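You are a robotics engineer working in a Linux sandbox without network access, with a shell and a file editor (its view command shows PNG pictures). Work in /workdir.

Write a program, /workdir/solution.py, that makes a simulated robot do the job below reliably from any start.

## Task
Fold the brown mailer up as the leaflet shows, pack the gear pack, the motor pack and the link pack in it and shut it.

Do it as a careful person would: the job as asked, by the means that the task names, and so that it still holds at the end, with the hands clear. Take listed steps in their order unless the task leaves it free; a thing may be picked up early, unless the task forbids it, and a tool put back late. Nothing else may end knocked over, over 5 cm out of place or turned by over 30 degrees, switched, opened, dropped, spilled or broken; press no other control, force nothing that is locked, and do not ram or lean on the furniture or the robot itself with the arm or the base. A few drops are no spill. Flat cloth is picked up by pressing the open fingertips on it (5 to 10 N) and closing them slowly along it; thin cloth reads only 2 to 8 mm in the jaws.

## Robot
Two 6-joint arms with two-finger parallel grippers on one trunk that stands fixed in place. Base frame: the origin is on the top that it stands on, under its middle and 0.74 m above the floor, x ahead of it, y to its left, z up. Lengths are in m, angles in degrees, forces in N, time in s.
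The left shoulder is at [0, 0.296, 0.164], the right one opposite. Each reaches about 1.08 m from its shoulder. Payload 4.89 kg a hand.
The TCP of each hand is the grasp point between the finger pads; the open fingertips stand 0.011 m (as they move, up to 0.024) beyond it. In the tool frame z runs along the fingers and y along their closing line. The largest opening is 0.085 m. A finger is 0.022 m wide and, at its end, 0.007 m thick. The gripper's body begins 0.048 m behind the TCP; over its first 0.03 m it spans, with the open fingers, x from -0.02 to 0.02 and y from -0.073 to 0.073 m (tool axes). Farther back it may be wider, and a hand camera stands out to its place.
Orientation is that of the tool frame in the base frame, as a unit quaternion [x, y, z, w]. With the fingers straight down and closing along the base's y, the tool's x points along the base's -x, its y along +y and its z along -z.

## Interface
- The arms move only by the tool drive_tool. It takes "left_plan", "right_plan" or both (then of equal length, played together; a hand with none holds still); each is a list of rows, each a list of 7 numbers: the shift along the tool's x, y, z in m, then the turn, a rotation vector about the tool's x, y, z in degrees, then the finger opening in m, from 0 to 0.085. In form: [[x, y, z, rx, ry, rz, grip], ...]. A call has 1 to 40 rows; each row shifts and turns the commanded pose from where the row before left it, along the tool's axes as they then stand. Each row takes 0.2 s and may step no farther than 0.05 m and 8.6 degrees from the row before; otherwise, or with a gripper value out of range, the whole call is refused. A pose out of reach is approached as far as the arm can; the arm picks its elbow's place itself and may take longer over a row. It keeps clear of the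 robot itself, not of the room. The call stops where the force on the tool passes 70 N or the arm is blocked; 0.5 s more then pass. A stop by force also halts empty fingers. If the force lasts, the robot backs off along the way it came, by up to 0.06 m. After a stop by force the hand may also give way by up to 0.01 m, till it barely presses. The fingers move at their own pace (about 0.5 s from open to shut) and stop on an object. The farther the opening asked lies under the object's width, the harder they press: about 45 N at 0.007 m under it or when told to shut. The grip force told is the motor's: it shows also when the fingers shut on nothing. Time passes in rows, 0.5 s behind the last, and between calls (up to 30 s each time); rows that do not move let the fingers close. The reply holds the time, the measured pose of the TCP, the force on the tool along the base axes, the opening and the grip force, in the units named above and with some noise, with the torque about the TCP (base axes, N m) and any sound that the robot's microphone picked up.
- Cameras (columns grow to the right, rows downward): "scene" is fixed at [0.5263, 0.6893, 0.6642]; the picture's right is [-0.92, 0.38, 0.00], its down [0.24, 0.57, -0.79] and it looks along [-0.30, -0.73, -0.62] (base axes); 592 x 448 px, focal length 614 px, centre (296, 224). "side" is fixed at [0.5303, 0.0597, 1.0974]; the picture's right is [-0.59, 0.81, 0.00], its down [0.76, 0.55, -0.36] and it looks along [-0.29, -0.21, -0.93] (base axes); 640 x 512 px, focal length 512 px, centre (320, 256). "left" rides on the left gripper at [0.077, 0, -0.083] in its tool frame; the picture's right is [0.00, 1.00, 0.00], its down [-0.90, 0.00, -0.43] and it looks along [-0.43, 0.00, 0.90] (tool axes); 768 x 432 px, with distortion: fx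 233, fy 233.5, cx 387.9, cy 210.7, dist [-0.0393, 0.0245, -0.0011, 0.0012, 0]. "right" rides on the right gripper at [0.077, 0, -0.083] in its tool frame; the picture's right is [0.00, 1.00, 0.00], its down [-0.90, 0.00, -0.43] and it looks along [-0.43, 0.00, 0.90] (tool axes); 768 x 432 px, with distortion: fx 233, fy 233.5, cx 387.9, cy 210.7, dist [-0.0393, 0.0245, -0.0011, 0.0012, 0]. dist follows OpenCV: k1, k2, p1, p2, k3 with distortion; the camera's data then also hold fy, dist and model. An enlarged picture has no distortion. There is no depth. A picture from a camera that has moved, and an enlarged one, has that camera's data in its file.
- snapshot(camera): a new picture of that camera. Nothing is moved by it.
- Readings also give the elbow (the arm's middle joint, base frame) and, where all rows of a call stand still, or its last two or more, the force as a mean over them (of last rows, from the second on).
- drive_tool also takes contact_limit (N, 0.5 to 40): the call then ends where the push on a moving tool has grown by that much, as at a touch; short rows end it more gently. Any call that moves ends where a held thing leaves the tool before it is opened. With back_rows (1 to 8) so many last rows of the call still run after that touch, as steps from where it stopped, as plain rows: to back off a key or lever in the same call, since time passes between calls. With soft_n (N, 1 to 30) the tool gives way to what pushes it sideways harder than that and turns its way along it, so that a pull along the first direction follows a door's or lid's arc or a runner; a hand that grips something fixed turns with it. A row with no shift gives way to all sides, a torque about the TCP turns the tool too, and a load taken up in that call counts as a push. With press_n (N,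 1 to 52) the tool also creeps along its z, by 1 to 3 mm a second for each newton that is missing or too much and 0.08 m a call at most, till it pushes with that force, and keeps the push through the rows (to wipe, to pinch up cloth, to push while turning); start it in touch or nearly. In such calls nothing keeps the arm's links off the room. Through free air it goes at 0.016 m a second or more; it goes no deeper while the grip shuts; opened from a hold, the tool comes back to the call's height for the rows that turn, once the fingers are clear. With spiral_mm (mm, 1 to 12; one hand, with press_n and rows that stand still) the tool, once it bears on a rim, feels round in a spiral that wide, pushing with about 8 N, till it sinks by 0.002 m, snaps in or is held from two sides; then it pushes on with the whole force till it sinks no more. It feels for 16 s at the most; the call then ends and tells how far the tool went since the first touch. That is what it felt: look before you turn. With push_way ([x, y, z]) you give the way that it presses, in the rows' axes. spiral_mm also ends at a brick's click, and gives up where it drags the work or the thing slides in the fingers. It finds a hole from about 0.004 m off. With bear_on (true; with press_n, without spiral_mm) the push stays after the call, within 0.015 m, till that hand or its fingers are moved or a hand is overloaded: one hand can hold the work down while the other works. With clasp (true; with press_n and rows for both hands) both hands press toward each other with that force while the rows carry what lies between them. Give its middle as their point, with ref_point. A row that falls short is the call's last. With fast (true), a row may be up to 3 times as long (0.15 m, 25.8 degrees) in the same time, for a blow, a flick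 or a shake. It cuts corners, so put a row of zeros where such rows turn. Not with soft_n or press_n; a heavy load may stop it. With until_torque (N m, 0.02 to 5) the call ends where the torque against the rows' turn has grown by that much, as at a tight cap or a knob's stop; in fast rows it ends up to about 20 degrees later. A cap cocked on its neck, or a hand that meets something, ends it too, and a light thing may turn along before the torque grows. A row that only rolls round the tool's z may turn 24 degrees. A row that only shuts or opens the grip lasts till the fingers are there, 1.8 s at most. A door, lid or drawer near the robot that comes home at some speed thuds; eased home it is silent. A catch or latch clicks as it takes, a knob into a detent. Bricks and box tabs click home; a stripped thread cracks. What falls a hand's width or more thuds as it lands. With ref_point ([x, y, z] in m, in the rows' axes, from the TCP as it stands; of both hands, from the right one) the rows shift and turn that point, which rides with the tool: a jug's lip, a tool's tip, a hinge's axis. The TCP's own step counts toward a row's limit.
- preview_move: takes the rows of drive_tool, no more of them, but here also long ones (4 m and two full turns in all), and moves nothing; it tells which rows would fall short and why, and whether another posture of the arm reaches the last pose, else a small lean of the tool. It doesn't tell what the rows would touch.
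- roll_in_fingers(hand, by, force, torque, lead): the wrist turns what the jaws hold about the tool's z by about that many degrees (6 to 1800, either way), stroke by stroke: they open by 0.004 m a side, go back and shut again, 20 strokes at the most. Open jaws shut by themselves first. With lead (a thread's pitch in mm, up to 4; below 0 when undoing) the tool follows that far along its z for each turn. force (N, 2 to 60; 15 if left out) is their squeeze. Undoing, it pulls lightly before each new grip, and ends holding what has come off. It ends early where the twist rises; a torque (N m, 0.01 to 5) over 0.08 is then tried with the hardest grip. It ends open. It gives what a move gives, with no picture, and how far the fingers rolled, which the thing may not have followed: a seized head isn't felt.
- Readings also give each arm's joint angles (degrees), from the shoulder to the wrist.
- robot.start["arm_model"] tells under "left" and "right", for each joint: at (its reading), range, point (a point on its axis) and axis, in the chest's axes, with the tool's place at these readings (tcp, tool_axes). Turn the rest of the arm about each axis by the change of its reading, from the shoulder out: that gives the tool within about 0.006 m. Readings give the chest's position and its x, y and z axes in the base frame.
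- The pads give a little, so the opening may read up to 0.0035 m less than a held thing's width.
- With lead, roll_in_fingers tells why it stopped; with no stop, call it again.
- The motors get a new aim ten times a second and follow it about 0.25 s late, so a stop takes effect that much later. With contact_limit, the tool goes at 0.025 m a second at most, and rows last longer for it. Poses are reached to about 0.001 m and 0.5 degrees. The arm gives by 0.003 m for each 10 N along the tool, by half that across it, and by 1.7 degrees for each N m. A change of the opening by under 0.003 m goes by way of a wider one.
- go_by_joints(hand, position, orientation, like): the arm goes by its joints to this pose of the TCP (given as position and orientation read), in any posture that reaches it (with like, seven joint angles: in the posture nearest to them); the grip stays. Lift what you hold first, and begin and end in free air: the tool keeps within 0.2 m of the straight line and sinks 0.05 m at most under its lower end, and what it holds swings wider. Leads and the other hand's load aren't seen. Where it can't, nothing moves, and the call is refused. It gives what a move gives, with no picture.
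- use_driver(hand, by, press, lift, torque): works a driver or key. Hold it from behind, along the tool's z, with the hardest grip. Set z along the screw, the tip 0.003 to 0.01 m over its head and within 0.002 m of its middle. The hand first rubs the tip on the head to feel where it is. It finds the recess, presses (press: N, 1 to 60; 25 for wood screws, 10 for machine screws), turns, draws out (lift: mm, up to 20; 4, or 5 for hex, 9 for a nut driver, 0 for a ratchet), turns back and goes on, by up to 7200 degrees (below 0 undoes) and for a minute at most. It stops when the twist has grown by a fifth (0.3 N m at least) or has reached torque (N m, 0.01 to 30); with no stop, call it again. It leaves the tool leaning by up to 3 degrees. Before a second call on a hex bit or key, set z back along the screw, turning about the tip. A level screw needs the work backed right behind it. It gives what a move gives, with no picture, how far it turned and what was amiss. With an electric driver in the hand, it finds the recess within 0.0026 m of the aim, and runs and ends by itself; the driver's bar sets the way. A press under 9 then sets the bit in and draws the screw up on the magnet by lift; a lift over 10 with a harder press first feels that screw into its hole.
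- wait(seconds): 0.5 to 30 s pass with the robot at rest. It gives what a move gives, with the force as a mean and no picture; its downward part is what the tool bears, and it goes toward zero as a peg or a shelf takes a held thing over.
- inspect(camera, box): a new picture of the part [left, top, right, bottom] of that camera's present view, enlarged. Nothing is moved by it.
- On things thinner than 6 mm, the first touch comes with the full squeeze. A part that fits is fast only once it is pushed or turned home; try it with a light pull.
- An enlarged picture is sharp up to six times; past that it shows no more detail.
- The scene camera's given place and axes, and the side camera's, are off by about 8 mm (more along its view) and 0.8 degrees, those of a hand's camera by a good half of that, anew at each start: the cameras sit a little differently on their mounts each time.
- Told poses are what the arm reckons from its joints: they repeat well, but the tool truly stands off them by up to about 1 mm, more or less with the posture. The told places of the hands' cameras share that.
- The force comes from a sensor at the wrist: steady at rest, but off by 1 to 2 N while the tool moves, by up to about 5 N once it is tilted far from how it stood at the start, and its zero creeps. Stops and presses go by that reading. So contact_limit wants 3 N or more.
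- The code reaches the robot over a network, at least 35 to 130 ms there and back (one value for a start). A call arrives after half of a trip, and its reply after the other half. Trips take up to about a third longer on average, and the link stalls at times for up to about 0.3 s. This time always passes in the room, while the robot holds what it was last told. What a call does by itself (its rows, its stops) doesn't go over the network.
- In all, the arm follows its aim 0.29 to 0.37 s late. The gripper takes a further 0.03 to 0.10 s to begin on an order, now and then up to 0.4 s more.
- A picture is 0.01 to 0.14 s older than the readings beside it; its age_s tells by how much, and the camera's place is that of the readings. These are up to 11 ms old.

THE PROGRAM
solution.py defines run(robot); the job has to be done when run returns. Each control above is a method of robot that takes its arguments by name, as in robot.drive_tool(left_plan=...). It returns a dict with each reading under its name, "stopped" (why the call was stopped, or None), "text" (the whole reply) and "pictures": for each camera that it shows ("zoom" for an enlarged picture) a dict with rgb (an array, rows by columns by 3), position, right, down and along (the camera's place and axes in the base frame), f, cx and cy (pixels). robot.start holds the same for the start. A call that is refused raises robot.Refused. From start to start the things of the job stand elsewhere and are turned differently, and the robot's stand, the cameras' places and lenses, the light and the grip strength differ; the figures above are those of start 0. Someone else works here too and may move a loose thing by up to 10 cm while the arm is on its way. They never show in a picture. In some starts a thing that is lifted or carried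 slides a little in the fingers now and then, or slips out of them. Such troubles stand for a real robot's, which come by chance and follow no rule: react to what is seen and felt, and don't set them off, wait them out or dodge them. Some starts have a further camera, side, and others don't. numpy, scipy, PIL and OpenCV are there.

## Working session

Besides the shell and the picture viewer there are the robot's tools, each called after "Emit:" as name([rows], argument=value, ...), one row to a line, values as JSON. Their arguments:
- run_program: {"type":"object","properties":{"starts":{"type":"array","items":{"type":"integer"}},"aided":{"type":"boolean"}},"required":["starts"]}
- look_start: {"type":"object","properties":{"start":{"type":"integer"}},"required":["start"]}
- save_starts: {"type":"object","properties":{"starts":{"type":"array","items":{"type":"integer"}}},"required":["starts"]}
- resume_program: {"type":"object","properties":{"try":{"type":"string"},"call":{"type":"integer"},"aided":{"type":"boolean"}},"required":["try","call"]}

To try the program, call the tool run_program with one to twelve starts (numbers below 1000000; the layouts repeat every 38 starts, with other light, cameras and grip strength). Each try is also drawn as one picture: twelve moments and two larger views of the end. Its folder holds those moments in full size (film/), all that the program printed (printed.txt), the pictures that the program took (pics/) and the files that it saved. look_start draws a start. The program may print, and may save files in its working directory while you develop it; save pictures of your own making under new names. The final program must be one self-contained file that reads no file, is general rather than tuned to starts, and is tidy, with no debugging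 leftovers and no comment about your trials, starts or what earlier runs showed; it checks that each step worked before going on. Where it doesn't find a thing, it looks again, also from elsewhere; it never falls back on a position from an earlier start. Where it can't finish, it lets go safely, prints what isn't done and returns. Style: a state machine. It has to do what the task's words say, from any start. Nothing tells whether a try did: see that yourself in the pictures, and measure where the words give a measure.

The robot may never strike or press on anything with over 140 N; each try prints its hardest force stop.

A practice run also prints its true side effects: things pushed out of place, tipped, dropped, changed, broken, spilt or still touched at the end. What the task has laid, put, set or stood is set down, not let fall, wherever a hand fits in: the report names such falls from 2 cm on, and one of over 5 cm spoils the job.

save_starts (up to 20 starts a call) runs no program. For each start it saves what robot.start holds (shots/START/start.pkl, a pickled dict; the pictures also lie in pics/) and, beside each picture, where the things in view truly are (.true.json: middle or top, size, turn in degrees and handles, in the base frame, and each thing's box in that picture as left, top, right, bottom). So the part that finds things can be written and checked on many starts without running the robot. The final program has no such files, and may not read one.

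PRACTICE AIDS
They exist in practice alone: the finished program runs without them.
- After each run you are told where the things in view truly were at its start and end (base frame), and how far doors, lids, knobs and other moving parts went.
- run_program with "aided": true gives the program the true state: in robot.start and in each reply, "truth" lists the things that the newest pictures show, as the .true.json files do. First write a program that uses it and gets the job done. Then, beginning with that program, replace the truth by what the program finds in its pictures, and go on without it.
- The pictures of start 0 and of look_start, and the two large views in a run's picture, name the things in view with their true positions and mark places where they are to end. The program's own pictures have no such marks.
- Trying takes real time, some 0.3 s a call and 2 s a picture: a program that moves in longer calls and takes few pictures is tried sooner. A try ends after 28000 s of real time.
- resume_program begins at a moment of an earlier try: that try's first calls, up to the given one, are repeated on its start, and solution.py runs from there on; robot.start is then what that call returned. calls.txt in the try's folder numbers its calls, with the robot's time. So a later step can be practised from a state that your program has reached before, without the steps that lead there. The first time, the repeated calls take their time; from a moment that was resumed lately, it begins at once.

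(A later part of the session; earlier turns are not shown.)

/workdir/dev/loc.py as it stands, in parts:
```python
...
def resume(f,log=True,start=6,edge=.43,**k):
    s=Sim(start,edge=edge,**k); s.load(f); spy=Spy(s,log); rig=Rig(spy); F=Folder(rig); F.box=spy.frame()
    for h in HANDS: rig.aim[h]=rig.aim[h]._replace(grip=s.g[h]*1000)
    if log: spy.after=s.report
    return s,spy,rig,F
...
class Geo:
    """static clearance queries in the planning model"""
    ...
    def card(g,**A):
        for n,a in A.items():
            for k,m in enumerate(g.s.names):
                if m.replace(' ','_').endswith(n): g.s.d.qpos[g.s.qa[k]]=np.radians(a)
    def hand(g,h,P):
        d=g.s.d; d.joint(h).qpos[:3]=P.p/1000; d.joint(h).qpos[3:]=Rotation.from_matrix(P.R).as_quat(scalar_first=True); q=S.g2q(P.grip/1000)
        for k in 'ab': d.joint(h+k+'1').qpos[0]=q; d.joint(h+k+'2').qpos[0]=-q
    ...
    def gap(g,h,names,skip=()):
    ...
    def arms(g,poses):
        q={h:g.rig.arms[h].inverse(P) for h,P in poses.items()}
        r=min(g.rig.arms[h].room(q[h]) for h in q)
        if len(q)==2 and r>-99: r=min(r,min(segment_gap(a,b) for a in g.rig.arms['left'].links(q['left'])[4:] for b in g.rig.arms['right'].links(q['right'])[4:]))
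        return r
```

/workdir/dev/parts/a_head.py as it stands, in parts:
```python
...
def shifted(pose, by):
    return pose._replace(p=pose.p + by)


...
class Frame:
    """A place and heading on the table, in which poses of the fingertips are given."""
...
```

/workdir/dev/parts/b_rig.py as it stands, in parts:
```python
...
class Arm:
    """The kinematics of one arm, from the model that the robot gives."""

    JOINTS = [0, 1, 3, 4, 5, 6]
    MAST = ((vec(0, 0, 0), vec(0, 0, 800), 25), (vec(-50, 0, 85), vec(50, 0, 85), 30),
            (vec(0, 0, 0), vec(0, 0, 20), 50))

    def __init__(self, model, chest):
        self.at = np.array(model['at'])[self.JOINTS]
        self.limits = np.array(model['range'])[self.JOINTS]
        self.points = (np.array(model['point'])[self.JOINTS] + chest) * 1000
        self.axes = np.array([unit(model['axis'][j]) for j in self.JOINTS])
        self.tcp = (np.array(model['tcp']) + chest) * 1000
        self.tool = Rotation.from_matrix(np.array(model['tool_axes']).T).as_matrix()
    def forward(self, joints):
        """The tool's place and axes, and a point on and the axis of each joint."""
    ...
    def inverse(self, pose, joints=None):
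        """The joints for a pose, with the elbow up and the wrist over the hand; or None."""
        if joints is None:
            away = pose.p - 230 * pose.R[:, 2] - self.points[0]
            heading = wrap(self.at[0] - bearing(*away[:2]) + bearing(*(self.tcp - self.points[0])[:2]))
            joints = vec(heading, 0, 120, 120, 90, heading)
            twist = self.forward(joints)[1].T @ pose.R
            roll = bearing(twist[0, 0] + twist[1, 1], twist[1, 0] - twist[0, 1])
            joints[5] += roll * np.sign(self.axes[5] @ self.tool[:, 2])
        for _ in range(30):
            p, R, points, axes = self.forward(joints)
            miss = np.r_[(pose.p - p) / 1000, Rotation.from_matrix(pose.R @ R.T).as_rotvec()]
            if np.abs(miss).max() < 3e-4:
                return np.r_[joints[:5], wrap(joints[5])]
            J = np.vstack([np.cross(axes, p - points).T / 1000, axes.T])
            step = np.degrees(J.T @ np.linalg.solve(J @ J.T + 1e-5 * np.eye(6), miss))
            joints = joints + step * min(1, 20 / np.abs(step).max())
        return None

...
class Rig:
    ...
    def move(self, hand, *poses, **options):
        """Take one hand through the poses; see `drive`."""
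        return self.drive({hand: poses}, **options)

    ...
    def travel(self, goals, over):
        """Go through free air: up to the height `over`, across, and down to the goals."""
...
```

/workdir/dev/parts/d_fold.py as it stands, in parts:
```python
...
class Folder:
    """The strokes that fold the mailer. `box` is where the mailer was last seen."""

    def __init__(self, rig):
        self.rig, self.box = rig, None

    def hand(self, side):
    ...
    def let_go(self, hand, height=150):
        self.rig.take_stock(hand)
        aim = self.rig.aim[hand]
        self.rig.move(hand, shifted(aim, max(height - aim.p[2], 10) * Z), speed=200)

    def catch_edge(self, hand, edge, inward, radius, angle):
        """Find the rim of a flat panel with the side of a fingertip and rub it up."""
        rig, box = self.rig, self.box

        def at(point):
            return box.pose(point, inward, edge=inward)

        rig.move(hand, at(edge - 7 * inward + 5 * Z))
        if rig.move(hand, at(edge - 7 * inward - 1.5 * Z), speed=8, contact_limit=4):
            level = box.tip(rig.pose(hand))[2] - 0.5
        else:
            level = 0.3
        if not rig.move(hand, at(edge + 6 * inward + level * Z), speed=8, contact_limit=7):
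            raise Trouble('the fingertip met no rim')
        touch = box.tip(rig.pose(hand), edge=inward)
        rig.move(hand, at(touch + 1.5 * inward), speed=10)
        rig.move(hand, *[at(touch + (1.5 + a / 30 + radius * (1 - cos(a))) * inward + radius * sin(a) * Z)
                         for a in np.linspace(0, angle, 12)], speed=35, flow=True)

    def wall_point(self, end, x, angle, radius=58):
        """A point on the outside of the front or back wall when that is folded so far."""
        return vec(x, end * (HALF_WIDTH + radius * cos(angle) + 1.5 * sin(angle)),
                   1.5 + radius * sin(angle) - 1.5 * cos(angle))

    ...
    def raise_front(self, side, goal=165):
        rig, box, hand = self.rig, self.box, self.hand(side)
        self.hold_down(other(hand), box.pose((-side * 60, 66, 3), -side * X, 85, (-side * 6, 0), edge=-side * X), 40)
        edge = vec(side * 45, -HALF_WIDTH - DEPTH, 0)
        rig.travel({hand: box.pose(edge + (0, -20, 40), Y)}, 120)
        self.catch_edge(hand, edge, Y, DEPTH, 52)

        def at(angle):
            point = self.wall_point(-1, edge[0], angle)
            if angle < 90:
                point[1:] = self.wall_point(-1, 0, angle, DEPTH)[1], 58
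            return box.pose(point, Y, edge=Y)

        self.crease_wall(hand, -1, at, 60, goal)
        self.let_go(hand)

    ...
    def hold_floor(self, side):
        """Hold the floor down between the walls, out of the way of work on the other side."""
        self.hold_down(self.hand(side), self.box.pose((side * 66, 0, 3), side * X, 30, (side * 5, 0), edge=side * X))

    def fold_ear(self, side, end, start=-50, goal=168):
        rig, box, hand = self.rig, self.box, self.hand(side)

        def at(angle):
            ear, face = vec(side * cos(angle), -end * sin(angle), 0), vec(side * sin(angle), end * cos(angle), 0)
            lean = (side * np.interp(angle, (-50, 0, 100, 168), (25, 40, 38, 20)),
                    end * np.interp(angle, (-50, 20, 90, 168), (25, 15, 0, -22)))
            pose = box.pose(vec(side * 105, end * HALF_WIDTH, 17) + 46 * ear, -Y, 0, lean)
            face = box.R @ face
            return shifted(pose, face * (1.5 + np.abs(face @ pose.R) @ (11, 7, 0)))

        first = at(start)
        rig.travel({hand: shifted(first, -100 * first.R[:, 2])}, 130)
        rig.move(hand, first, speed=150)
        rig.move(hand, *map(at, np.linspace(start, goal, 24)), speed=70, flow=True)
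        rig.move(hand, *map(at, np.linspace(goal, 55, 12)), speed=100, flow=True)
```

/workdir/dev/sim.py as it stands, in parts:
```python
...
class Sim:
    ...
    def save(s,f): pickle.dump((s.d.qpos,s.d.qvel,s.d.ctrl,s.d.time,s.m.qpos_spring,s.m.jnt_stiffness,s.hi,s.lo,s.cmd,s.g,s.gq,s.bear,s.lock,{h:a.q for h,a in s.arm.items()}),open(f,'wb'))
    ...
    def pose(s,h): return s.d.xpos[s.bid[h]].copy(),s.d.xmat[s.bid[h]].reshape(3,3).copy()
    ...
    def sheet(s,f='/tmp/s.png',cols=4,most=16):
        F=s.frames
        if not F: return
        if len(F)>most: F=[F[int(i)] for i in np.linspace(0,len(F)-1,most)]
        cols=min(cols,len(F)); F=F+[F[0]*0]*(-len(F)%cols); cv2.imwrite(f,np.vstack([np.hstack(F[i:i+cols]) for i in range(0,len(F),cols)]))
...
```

```bash
cd /workdir/dev && (python3 /tmp/t8.py 1 1 > /tmp/o1 & python3 /tmp/t8.py -1 1 > /tmp/o2; wait); cut -c1-90 /tmp/o1; echo FRONT; cut -c1-90 /tmp/o2
```

```text
-45 14
    az 0 0,40 -10,40
    az 90 0,40 -10,40
    az 120 -10,40
0 14
    az -150 50,30 60,20 60,30
    az -120 40,20 30,40 40,30 50,20 40,40 50,30 60,10
    az -90 40,30 50,20 40,40 50,30
    az -60 40,30 30,40 50,20 40,40 50,30
    az -30 30,40 40,30 50,20 40,40 50,30
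    az 0 40,30 40,40
    az 30 30,40
    az 60 20,40 60,10
    az 90 40,30 50,20 40,40 50,30
    az 120 40,30 30,40 50,20 40,40 50,30
    az 150 30,40 40,30 50,20 40,40 50,30
40 14
    az -150 30,10 40,0 40,10 40,20 50,0 40,30 50,10 50,20 50,30 60,0 60,10 60,20 60,30
    az -120 30,10 40,0 40,10 40,20 50,0 40,30 50,10 50,20 40,40 50,30 60,0 60,10
    az -90 40,0 40,10 40,20 50,0 40,30 50,10 50,20 40,40 50,30 60,0 60,10
    az -60 40,0 40,10 40,20 50,0 50,10 50,20 40,40 50,30 60,0 60,10
    az -30 30,20 40,10 40,20 50,0 40,30 50,10 50,20 40,40 50,30 60,10
    az 0 30,20 40,0 40,10 40,20 40,30 50,0 40,40
    az 30 30,10 40,0 40,10 40,20 50,0 50,10
    az 60 30,10 40,0 60,0 60,10
    az 90 40,10 40,20 50,0 40,30 50,10 50,20 40,40 50,30 60,0 60,10
    az 120 40,0 40,10 40,20 50,0 50,10 50,20 40,40 50,30 60,0 60,10
    az 150 50,0 40,30 50,20 40,40 50,30 60,0 60,10
80 14
    az -150 30,0 30,10 30,-10 40,0 40,10 40,20 50,0 50,10 50,20 50,30 60,0 60,10 60,20 60,
    az -120 30,0 30,-10 40,0 40,10 40,20 50,0 50,10 50,20 50,30 60,0 60,10
    az -90 30,10 40,0 40,10 50,0 50,10 50,20 50,30 60,0 60,10
    az -60 30,10 40,0 40,10 40,20 50,0 50,10 50,20 50,30 60,0 60,10
    az -30 30,0 30,10 30,-10 30,20 40,0 40,10 40,20 50,0 40,30 50,10 50,20 50,30 60,10
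    az 0 30,0 30,-10 40,0 40,10 40,20 50,0 40,30
    az 30 30,0 30,10 30,-10 40,0 40,10 40,20 50,0 50,10
    az 60 30,0 30,-10 40,0 40,10 40,20 60,10
    az 90 50,0 50,10 50,20 50,30 60,0 60,10
    az 120 50,20 50,30 60,0 60,10
    az 150 30,0 30,-10 40,0 50,0 60,0
125 14
    az -150 20,-20 30,-10 30,-20 40,0 40,-10 50,0 60,0 60,10
    az -120 20,-30 30,-20 40,0 40,-10 50,0 60,0 60,10
    az -90 30,-10 40,0 40,10 40,-10 50,0 50,10 60,0 60,10
    az -60 20,-10 30,0 30,-10 40,0 40,10 40,-10 50,0 50,10 60,0 60,10
    az -30 20,-10 10,-20 20,-20 30,-10 30,-20 40,0 40,-10 50,0 50,10 60,10
    az 0 20,-20 30,0 30,-10 40,0 40,-10 50,0
    az 30 20,-20 30,-10 30,-20 40,0 40,-10 50,0
    az 60 20,-30 30,-20 40,0 40,-10 50,0
    az 90 20,-20 20,-30 30,-20 50,10 60,0 60,10
    az 120 60,10
    az 150 20,-10 10,-20 20,-20 30,-10 30,-20 40,0 40,-10 50,0
168 14
    az -150 0,-30 10,-30 20,-30 30,-30 40,-30
    az -120 10,-20 20,-20 30,-20
    az -60 50,-20
    az -30 0,-30 10,-30 -10,-30 20,-30 30,-30
    az 0 0,-30 10,-30 -10,-30 20,-30 0,-40 30,-30 40,-30
    az 30 0,-30 10,-30 20,-30 30,-30 40,-30
    az 60 10,-20 20,-20 0,-30 10,-30 -10,-30 20,-30 30,-30 40,-20 40,-30 50,-20
    az 90 0,-20 10,-20 20,-20 0,-30 10,-30 -10,-30 20,-30 30,-30 40,-30
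    az 150 0,-30 10,-30 -10,-30 20,-30 30,-30 40,-30
FRONT
-45 14
    az -150 -10,-30
    az -120 -10,-30
    az -90 -10,-30
    az 0 -10,-30
    az 30 -10,-30
    az 60 -10,-30
    az 90 -10,-30
0 -72
    az -60 50,-10
    az 120 50,-10
40 14
    az -150 60,20
    az -120 50,20
    az -90 50,20
    az -60 50,20
    az -30 40,10 50,20 50,30
    az 60 50,20
    az 90 50,20
    az 120 50,20
    az 150 40,10 50,20 50,30
80 14
    az -150 30,0 40,10 40,20 50,10 50,20 50,30 60,10 60,20 50,40 60,30
    az -120 40,10 50,10 50,20 50,30 60,10
    az -90 40,10 50,10 50,20 50,30 60,10
    az -60 30,0 30,10 40,10 40,20 40,30 50,10 50,20 40,40 50,30 60,10
    az -30 30,0 30,10 30,20 40,10 40,20 40,30 50,10 50,20 50,30 60,10
    az 0 30,0 30,10 40,10 40,20 40,30 40,40
    az 30 30,0 40,10 40,20 50,10
    az 60 40,10 60,10
    az 90 50,10 50,20 50,30 60,10
    az 120 30,0 40,10 50,10 50,30 60,10
    az 150 30,0 30,10 30,20 40,10 40,20 50,10 60,10
125 9
    az -90 40,0
168 14
    az -150 0,30 10,30 -10,30
    az -120 0,20 10,20 20,20 0,30 10,30 -10,30 30,20
    az -90 0,20 10,20 0,30 -10,30
    az -60 10,20 0,30 -10,30
    az -30 0,30
    az 0 0,30 -10,30 0,40
    az 30 0,30 10,30 -10,30
    az 150 0,30
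```

```bash
cd /workdir/dev && cat > /tmp/t9.py <<'EOF'
import sys; sys.path.insert(0,'/workdir/dev')
from loc import *
box=Frame(320,0,-90); G=Geo(box); A=G.rig.arms['right']
for tip in ((140,125,17),(147,100,17),(151,80,17),(149,55,17)):
  print(tip)
  for ly in (0,10,20,30):
    row=[]
    for lx in (40,50,55,60):
        P=box.pose(tip,-Y,0,(lx,ly)); G.hand('right',P); r=[]
        for lid in(-30,-50):
            G.card(front_wall=88,back_wall=87,lid=lid,ear=-40); r.append(G.gap('right',['lid','right lid wing','table'],('pad',)))
        r=min(r); row.append(f'{r[0]:4.0f} {r[1][:12]:12s}')
    print(f'{ly:4d}',*row)
EOF
python3 /tmp/t9.py
```

```text
(140, 125, 17)
   0    5 palm|right l   21 palm|right l   19 follb|table    14 follb|table 
  10    7 palm|right l   22 follb|table    17 follb|table    13 follb|table 
  20   11 palm|right l   18 follb|table    14 follb|table    10 follb|table 
  30   17 palm|right l   14 follb|table    10 follb|table     6 follb|table 
(147, 100, 17)
   0   12 palm|right l   24 follb|table    19 follb|table    14 follb|table 
  10   12 palm|right l   22 follb|table    17 follb|table    13 follb|table 
  20   13 palm|right l   18 follb|table    14 follb|table    10 follb|table 
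  30   18 palm|right l   14 follb|table    10 follb|table     6 follb|table 
(151, 80, 17)
   0   16 palm|right l   24 follb|table    19 follb|table    14 follb|table 
  10   14 palm|right l   22 follb|table    17 follb|table    13 follb|table 
  20   14 palm|right l   18 follb|table    14 follb|table    10 follb|table 
  30   17 palm|right l   14 follb|table    10 follb|table     6 follb|table 
(149, 55, 17)
   0   23 palm|right l   24 follb|table    19 follb|table    14 follb|table 
  10   18 palm|right l   22 follb|table    17 follb|table    13 follb|table 
  20   12 palm|right l   18 follb|table    14 follb|table    10 follb|table 
  30   14 palm|right l   14 follb|table    10 follb|table     6 follb|table 
```

```bash
cd /workdir/dev && python3 - <<'EOF'
s=open('parts/b_rig.py').read()
s=s.replace('''            p, R, points, axes = self.forward(joints)
            miss = np.r_[(pose.p - p) / 1000, Rotation.from_matrix(pose.R @ R.T).as_rotvec()]
''','''            p, R, points, axes = self.forward(joints)
            p = p - self.WRIST * R[:, 2]
            miss = np.r_[(wrist - p) / 1000, Rotation.from_matrix(pose.R @ R.T).as_rotvec()]
''').replace('''        if joints is None:
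            away = pose.p - 230 * pose.R[:, 2] - self.points[0]
''','''        wrist = pose.p - self.WRIST * pose.R[:, 2]
        if joints is None:
            away = wrist - self.points[0]
''').replace("    JOINTS = [0, 1, 3, 4, 5, 6]\n","    JOINTS = [0, 1, 3, 4, 5, 6]\n    WRIST = 240\n")
open('parts/b_rig.py','w').write(s)
s=open('parts/d_fold.py').read()
a=s.index("    def fold_ear")
s=s[:a]+'''    def fold_ear(self, side, end, start=-55, goal=166):
        rig, box, hand = self.rig, self.box, self.hand(side)
        stroke = np.transpose(self.EAR_STROKES[end])

        def at(angle):
            out, back, height = (np.interp(angle, stroke[0], column) for column in stroke[1:])
            ear, face = vec(side * cos(angle), -end * sin(angle), 0), vec(side * sin(angle), end * cos(angle), 0)
            pose = box.pose(vec(side * 105, end * HALF_WIDTH, height) + 48 * ear, -Y, 0, (side * out, back))
            face = box.R @ face
            return shifted(pose, face * (1.5 + np.abs(face @ pose.R) @ (11, 7, 0)))

        first = at(start)
        rig.travel({hand: shifted(first, box.R @ (side * 45, 0, 10) if end > 0 else 55 * Z)}, 130)
        rig.move(hand, first, speed=150)
        rig.move(hand, *map(at, np.linspace(start, goal, 24)), speed=70, flow=True)
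        rig.move(hand, *map(at, np.linspace(goal, 55, 12)), speed=100, flow=True)
        rig.move(hand, shifted(at(55), box.R @ (side * 15, -15 * (end > 0), 70)), speed=200)

    @staticmethod
    def strip_point(side, outer, fold, reach):
        """A point on the inner wall, `reach` from its crease, at these angles of the strip."""
        run = [(DEPTH, outer), (6.7, outer + fold / 2), (reach, outer + fold), (1.5, outer + fold - 90)]
        return vec(side * (HALF_LENGTH + sum(length * cos(a) for length, a in run)), 0,
                   1.5 + sum(length * sin(a) for length, a in run))

    def raise_side(self, side):
        """Crease the side strip so that it is left standing half way up."""
        rig, box, hand, inward = self.rig, self.box, self.hand(side), -side * X
        edge = vec(side * 259, 0, 0)

        def at(outer, fold):
            return box.pose(self.strip_point(side, outer, fold, 46), -inward, edge=inward)

        rig.travel({hand: box.pose(edge - 20 * inward + 40 * Z, -inward)}, 120)
        self.catch_edge(hand, edge, inward, -inward, 75, 46)
        rig.move(hand, at(0, 90), *[at(a, 90) for a in range(10, 81, 10)], at(87, 100), speed=60, flow=True)
        rig.move(hand, *[at(a, a * 1.1) for a in range(80, 29, -10)], speed=100, flow=True)

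    def roll_side(self, side):
        """One finger wipes the inner wall down while the other backs the outer; then they close."""
        rig, box, hand, inward = self.rig, self.box, self.hand(side), -side * X

        def pushing(outer, fold, tilt):
            point = self.strip_point(side, outer, fold, 42) + 7 * vec(side * cos(tilt), 0, -sin(tilt))
            return box.pose(point + 7 * Z * sin(max(outer + fold + tilt - 180, 0)), -Y, 46, (side * tilt, 0), jaw=inward)

        def backing(z, tilt, grip):
            return box.pose((side * 110.3, 0, z), -Y, grip, (side * tilt, 0), jaw=-inward)

        rig.travel({hand: shifted(pushing(30, 35, 35), box.R @ (side * 15, 0, 0))}, 0)
        rig.move(hand, *[pushing(a, a, np.interp(a, (45, 85), (35, 25))) for a in range(35, 86, 10)], flow=True)
        rig.move(hand, backing(54, 25, 46), backing(44, 14, 46), backing(33, 0, 40), speed=40)
        rig.move(hand, backing(31, 0, 14), speed=2)
        rig.move(hand, box.pose((side * 105, 0, 31), -Y, 4), rest=2)
        rig.move(hand, box.pose((side * 102, 0, 31), -Y, 26))
        self.let_go(hand)


'''
s=s.replace('''    def __init__(self, rig):
        self.rig, self.box = rig, None
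''','''    # For each angle of an ear: the hand's lean outward and backward, and the fingertip's height.
    EAR_STROKES = {
        1: ((-55, 52, 10, 18), (10, 52, 10, 18), (50, 44, 6, 18), (125, 38, -4, 18), (166, 20, -21, 17)),
        -1: ((-55, -8, -10, 34), (0, 0, -10, 34), (45, 8, -6, 34), (90, 14, 3, 32), (125, 18, 14, 24),
             (166, 10, 22, 16))}

    def __init__(self, rig):
        self.rig, self.box = rig, None
''')
s=s.replace("def catch_edge(self, hand, edge, inward, radius, angle)","def catch_edge(self, hand, edge, inward, camera, radius, angle)").replace("box.pose(point, inward, edge=inward)","box.pose(point, camera, edge=inward)").replace("self.catch_edge(hand, edge, Y, DEPTH, 52)","self.catch_edge(hand, edge, Y, Y, DEPTH, 52)")
open('parts/d_fold.py','w').write(s)
EOF
cat > /tmp/t7.py <<'EOF'
import sys; sys.path.insert(0,'/workdir/dev')
from loc import *
s,spy,rig,F=resume('/tmp/st2.pkl')
s.view=(50,35)
p=rig.aim['right']; rig.move('right',shifted(p,vec(0,-230,0)),speed=240)
F.let_go('left',100); F.hold_floor(-1)
F.fold_ear(1,1); F.fold_ear(1,-1)
s.save('/tmp/st3.pkl')
EOF
python3 /tmp/t7.py | sed 's/left pad.|base [0-9.]*,\? \?//g' | tail -n +9;  cat > /tmp/t10.py <<'EOF'
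import sys; sys.path.insert(0,'/workdir/dev')
from loc import *
s,spy,rig,F=resume('/tmp/st3.pkl')
s.view=(12,14)
try:
    s.film_dt=1.0; s.next_film=s.d.time+8
    F.raise_side(1); F.roll_side(1)
    s.save('/tmp/st4.pkl')
finally: s.sheet()
EOF
python3 /tmp/t10.py | sed 's/left pad.|base [0-9.]*,\? \?//g'
```

```text
6 64s fold_ear R(167.5,112.9,28.0) F(-0,-0,-0) w0   | 
        pk 28.3 17.7  
7 65s fold_ear R(122.9,112.9,18.1) F(1,0,0) w0   | RBE=-79
        pk 28.2 7.6 right pada|right back ear 2.6  
8 69s fold_ear R(61.7,42.5,17.0) F(-0,0,-0) w0   | RBE=-45
        pk 28.2 5.0 right pada|right back ear 1.0  
9 71s fold_ear R(142.1,33.7,18.0) F(0,-0,0) w0   | 
        pk 28.2 7.1  
10 72s fold_ear R(157.1,18.7,88.0) F(0,0,0) w0   | 
        pk 28.2 13.0  
11 74s fold_ear R(121.9,-113.4,89.0) F(0,0,-0) w0   | 
        pk 28.2 13.5  
12 75s fold_ear R(121.9,-113.4,34.0) F(0,0,-0) w0   | 
        pk 28.2 8.3  
13 78s fold_ear R(66.4,-56.2,17.4) F(2,8,3) w0   | brown(319,9,1,-85,0) FW=84 RFE=180
        pk 46.3 66.4 right padb|right front ear 4.7, right pada|right front ear 61.0, left follb|front wall 4.5, right folla|right front ear 67.8, right padb|front wall 9.2  
14 80s fold_ear R(147.9,-57.4,33.6) F(-0,0,0) w0   | FW=90 RFE=83
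        pk 28.4 10.2 right padb|front wall 3.3, right padb|right front ear 4.4, right pada|right front ear 4.2, right folla|right front ear 1.3  
15 81s fold_ear R(162.9,-58.8,103.6) F(0,-0,0) w0   | 
        pk 28.1 10.6  
1 83s raise_side R(278.9,-0.1,40.0) F(0,0,-0) w0   | brown(319,8,1,-85,0) gear (-300,0,8,-88,0) motor(-300,200,8,-72,0) link (-300,400,8,161,0) FW=90 BW=86 L=-45 LFE=-45 LBE=-45 RFE=83 RBE=-45
        pk 28.2 16.5  
2 84s catch_edge R(276.9,-0.1,5.0) F(0,-0,-0) w0   | 
        pk 28.2 5.2  
3 86s catch_edge R(276.9,-0.1,0.1) F(-0,0,0) w0 TOUCH  | 
        pk 28.2 3.1 right pada|table 0.4, right padb|table 0.6  
4 87s catch_edge R(270.0,-0.1,0.1) F(1,0,0) w0 TOUCH  | brown(319,9,1,-85,0)
        pk 28.2 5.7 right pada|table 3.3, right padb|table 3.5, right pada|right inner wall 2.5, right padb|right inner wall 2.4  
5 88s catch_edge R(269.8,-0.0,0.1) F(7,-0,0) w0   | 
        pk 28.2 8.3 right pada|right inner wall 4.2, right padb|right inner wall 4.2  
6 90s catch_edge R(244.9,-0.0,54.1) F(1,-0,0) w0   | RWT=23 RIW=27
        pk 28.2 12.8 right pada|right inner wall 6.2, right padb|right inner wall 6.2  
7 94s raise_side R(73.3,-0.1,75.7) F(1,-0,3) w0   | FW=88 BW=84 RFE=89 RBE=-53 ROW=85 RWT=59 RIW=44
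        pk 28.1 6.9 right pada|right inner wall 1.1, right padb|right inner wall 1.1  
8 96s raise_side R(210.1,-0.1,83.2) F(-0,0,-0) w0   | FW=89 BW=86 RFE=86 RBE=-45 ROW=40 RWT=28 RIW=20
        pk 28.2 8.0 right pada|right inner wall 0.6, right padb|right inner wall 0.6  
9 98s roll_side R(235.4,-0.1,63.2) F(-0,0,0) w46   | 
        pk 28.2 3.0  
10 100s roll_side R(99.7,-0.1,83.2) F(4,-0,20) w46   | brown(319,10,1,-85,0) BW=85 RFE=89 RBE=-51 ROW=82 RWT=45 RIW=35
        pk 28.2 20.4 right pada|right inner wall 0.5, right padb|right outer wall 6.9  
11 102s roll_side R(91.3,-0.1,33.9) F(1,0,2) w40   | RBE=-55 ROW=89 RWT=77 RIW=69
        pk 28.1 20.9 right padb|right outer wall 5.7, right pada|right inner wall 1.3  
12 109s roll_side R(103.5,-0.0,31.1) F(-2,-0,-0) w14   | brown(319,9,1,-85,0) ROW=89 RWT=85 RIW=89
        pk 28.2 4.6 right padb|right outer wall 6.3, right pada|right inner wall 1.4  
13 110s roll_side R(105.6,-0.1,31.1) F(-0,-0,0) w9  chest axes click | RFE=90 RWT=90 RIW=90
        pk 28.7 15.1 right padb|right outer wall 14.9, right pada|right inner wall 14.7  
14 111s roll_side R(102.7,-0.1,31.1) F(0,0,-0) w26   | RBE=-56
        pk 28.2 1.4 right padb|right outer wall 12.7, right pada|right inner wall 12.5  
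15 112s let_go R(102.7,-0.1,126.4) F(0,0,0) w26   | 
        pk 28.2 9.3  
```

View /tmp/s.png

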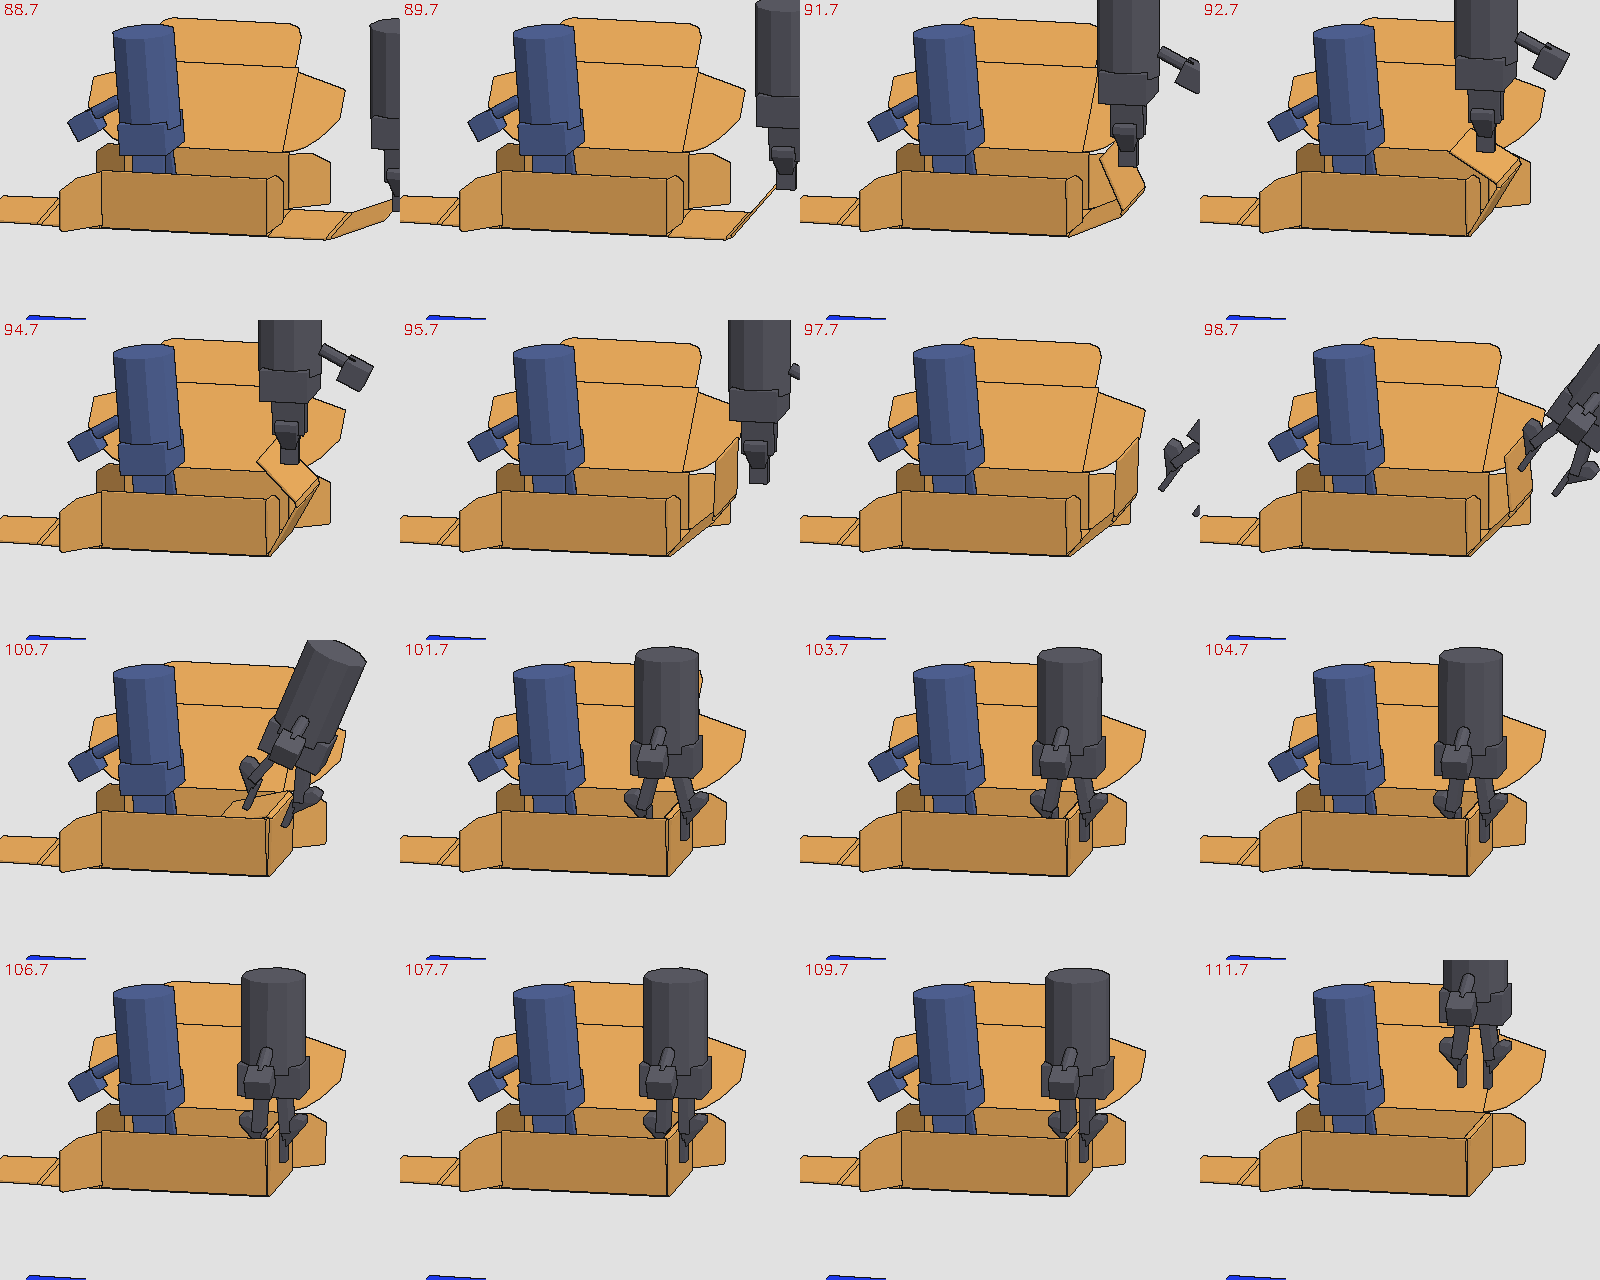

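```bash
cd /workdir/dev && python3 - <<'EOF'
s=open('parts/d_fold.py').read()
a=s.index("    # For each angle of an ear"); b=s.index("    def __init__")
s=s[:a]+'''    # For each angle of an ear: the hand's lean outward and backward, the bearing of its camera
    # and the height of its tip. A push high up would tip the wall and jam the ear on the floor.
    EAR_STROKES = {
        1: ((10, 52, 10, -90, 18), (50, 44, 6, -90, 18), (125, 38, -4, -90, 18), (166, 24, -21, -85, 17)),
        -1: ((-45, -10, -10, -110, 34), (0, -3, -11, -90, 32), (45, 8, -9, -45, 30), (90, 13, 0, 0, 30),
             (125, 12, 12, 30, 26), (166, 4, 26, 55, 16))}

'''+s[b:]
a=s.index("    def fold_ear"); b=s.index("    @staticmethod\n    def strip_point")
s=s[:a]+'''    def ear_pose(self, side, end, angle):
        angles, *columns = np.transpose(self.EAR_STROKES[end])
        out, back, camera, height = (np.interp(angle, angles, column) for column in columns)
        ear = vec(side * cos(angle), -end * sin(angle), 0)
        pose = self.box.pose(vec(side * 105, end * HALF_WIDTH, height) + 48 * ear,
                             (side * cos(camera), sin(camera), 0), 0, (side * out, back))
        face = self.box.R @ (side * sin(angle), end * cos(angle), 0)
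        return shifted(pose, face * (1.5 + np.abs(face @ pose.R) @ (11, 7, 0)))

    def fold_ear(self, side, end, goal=166):
        rig, box, hand = self.rig, self.box, self.hand(side)
        start = -30 if end > 0 else -62
        stroke = [self.ear_pose(side, end, angle) for angle in np.linspace(start, goal, 24)]
        if end > 0:
            entry = [shifted(stroke[0], box.R @ (side * x, 38, z)) for x, z in ((50, 10), (0, 0))]
        else:
            entry = [shifted(stroke[0], z * Z) for z in (55, 0)]
        rig.travel({hand: entry[0]}, 110)
        rig.move(hand, entry[1], speed=150)
        rig.move(hand, *stroke, speed=70, flow=True)
        rig.move(hand, *stroke[:10:-1], shifted(stroke[11], box.R @ (side * 15, -15 * (end > 0), 70)), flow=True)

'''+s[b:]
s=s.replace("for a in range(35, 86, 10)], flow=True)\n        rig.move(hand, backing(54, 25, 46), backing(44, 14, 46), backing(33, 0, 40), speed=40)\n        rig.move(hand, backing(31, 0, 14), speed=2)",
"for a in range(35, 86, 10)], flow=True)\n        rig.move(hand, backing(52, 24, 52), backing(44, 14, 48), backing(33, 0, 40), speed=40)\n        rig.move(hand, *[backing(31, 0, grip) for grip in range(36, 11, -4)])")
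s=s.replace("-Y, 46, (side * tilt, 0), jaw=inward)","-Y, 62, (side * tilt, 0), jaw=inward)")
open('parts/d_fold.py','w').write(s)
EOF
cat > /tmp/t9.py <<'EOF'
import sys; sys.path.insert(0,'/workdir/dev')
from loc import *
box=Frame(320,0,-90); G=Geo(box); F=Folder(G.rig); F.box=box
H=box.pose((-66,0,3),-X,30,(-5,0),edge=-X)
for end in(-1,1):
  me,ot=('right back ear','right front ear')[::end]
  for a in (-60,-30,0,25,50,75,100,125,145,166):
    P=F.ear_pose(1,end,a); G.hand('right',P); G.card(front_wall=88,back_wall=88,lid=-42,**{me.replace(' ','_'):a,ot.replace(' ','_'):-40 if end<0 else 80})
    print(end,a,G.gap('right',[me],('pad',)),G.gap('right',['front wall','back wall','lid','right lid wing',ot,'table'],('pad',)),G.gap('right',[ot]),round(G.arms({'right':P,'left':H})))
EOF
python3 /tmp/t9.py; sed -i 's/F.fold_ear(1,1); F.fold_ear(1,-1)/F.fold_ear(1,-1); F.fold_ear(1,1)/' /tmp/t7.py; python3 /tmp/t7.py | sed 's/left pad.|base [0-9.]*,\? \?//g' | tail -n +9 | grep -v 'pk [0-9. ]*$';python3 /tmp/t10.py | sed 's/left pad.|base [0-9.]*,\? \?//g' | grep -v 'pk [0-9. ]*$' | tail -n +10
```

```text
-1 -60 (3.4, 'follb|right front ear') (49.5, 'folla|table') (60, '') 55
-1 -30 (4.5, 'follb|right front ear') (21.1, 'folla|front wall') (60, '') 56
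-1 0 (2.1, 'linka|right front ear') (15.4, 'folla|front wall') (60, '') 48
-1 25 (1.0, 'linka|right front ear') (18.0, 'folla|front wall') (60, '') 44
-1 50 (0.7, 'linka|right front ear') (19.5, 'folla|front wall') (60, '') 44
-1 75 (0.7, 'linka|right front ear') (20.5, 'folla|front wall') (60, '') 52
-1 100 (1.1, 'linka|right front ear') (22.2, 'folla|front wall') (60, '') 63
-1 125 (3.9, 'linka|right front ear') (31.1, 'palm|right back ear') (31.1, 'palm|right back ear') 74
-1 145 (6.0, 'linka|right front ear') (11.7, 'cam|right lid wing') (26.1, 'cam|right back ear') 73
-1 166 (10.0, 'linka|right front ear') (0.0, 'cam|right back ear') (0.0, 'cam|right back ear') 54
1 -60 (0.0, 'folla|right back ear') (10.3, 'palm|right lid wing') (60, '') 64
1 -30 (0.0, 'folla|right back ear') (21.2, 'follb|table') (60, '') 64
1 0 (3.8, 'folla|right back ear') (21.2, 'follb|table') (60, '') 65
1 25 (9.7, 'folla|right back ear') (24.3, 'follb|table') (60, '') 59
1 50 (12.2, 'folla|right back ear') (26.1, 'follb|table') (60, '') 50
1 75 (12.9, 'folla|right back ear') (26.8, 'folla|right front ear') (18.3, 'pada|right front ear') 43
1 100 (12.5, 'folla|right back ear') (6.0, 'linka|right front ear') (6.0, 'linka|right front ear') 40
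1 125 (10.9, 'folla|right back ear') (4.9, 'linka|right front ear') (4.9, 'linka|right front ear') 41
1 145 (10.3, 'linka|right back ear') (4.3, 'linkb|right front ear') (4.3, 'linkb|right front ear') 43
1 166 (10.4, 'linka|right back ear') (0.7, 'cam|front wall') (2.1, 'cam|right front ear') 49
6 65s fold_ear R(115.2,-115.7,89.0) F(0,0,0) w0   | 
7 66s fold_ear R(115.2,-115.7,34.0) F(0,0,-0) w0   | 
8 71s fold_ear R(62.3,-41.7,16.7) F(2,2,2) w0   | FW=84 BW=84 L=-48 RFE=163 RLW=-17
        pk 28.2 6.1 right padb|right front ear 2.8, right pada|right front ear 3.8, right cam|right lid wing 2.4  
9 74s fold_ear R(162.2,-39.7,100.0) F(0,-0,0) w0   | FW=90 BW=86 L=-45 RFE=74 RLW=-4
        pk 28.2 5.6 right pada|right front ear 2.7, right cam|right lid wing 1.8, right padb|right front ear 0.8  
10 76s fold_ear R(190.1,140.4,28.0) F(-0,-0,-0) w0   | 
11 77s fold_ear R(140.1,140.4,18.0) F(-0,-0,-0) w0   | 
12 81s fold_ear R(62.3,42.6,17.4) F(1,-2,1) w0   | BW=84 RBE=163
        pk 28.2 6.1 right padb|right back ear 0.9, right pada|right back ear 4.3  
13 84s fold_ear R(151.3,13.1,88.0) F(0,0,0) w0   | BW=87 RBE=74
        pk 28.2 10.8 right pada|right back ear 2.7  
        pk 28.3 10.6 right pada|right inner wall 4.7, right padb|right inner wall 4.7  
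7 97s raise_side R(99.7,0.0,74.9) F(0,-0,-0) w0   | brown(310,28,1,-90,0) FW=88 RFE=85 RBE=81 ROW=43 RWT=-7 RIW=-75
        pk 91.2 43.4 right pada|right inner wall 21.2, right padb|right inner wall 21.3  
8 99s raise_side R(236.6,-0.2,83.2) F(-0,0,-0) w0   | 
9 101s roll_side R(268.5,-0.3,58.6) F(-0,0,0) w62   | 
        pk 28.2 3.6   WARN {'right cam-sh': 25}
10 103s roll_side R(131.1,-0.0,74.1) F(-0,0,-0) w62   | FW=88 RFE=85
11 105s roll_side R(117.5,0.0,33.2) F(-0,-0,0) w40   | ROW=39
12 107s roll_side R(130.6,-0.2,31.4) F(-3,0,1) w12   | brown(310,27,1,-90,0) FW=84 RFE=70 RBE=70 ROW=22 RWT=5 RIW=-52
        pk 28.4 12.4 right padb|right outer wall 1.2, right pada|right front ear 8.9, right pada|right back ear 4.6  
13 108s roll_side R(131.7,-0.2,31.2) F(-0,0,0) w4   | RFE=68 RBE=69 ROW=20 RWT=4 RIW=-47
        pk 28.4 6.2 right pada|right front ear 2.2, right pada|right back ear 2.5  
14 109s roll_side R(130.9,-0.2,34.7) F(9,0,12) w25   | brown(310,28,3,-90,1) FW=80 BW=80 LOW=-1 RFE=78 RBE=79 ROW=29 RWT=-5 RIW=-56
        pk 36.3 26.7 right pada|right front ear 31.8, right pada|right back ear 31.6  
15 110s let_go R(129.3,-1.2,122.7) F(0,-0,0) w26   | brown(310,28,1,-90,0) FW=85 BW=84 LOW=0 RFE=76 RBE=76
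        pk 35.8 14.7 right pada|right front ear 24.3, right pada|right back ear 24.3  
16 111s let_go R(130.6,-1.2,126.4) F(-0,0,0) w26   | 
```

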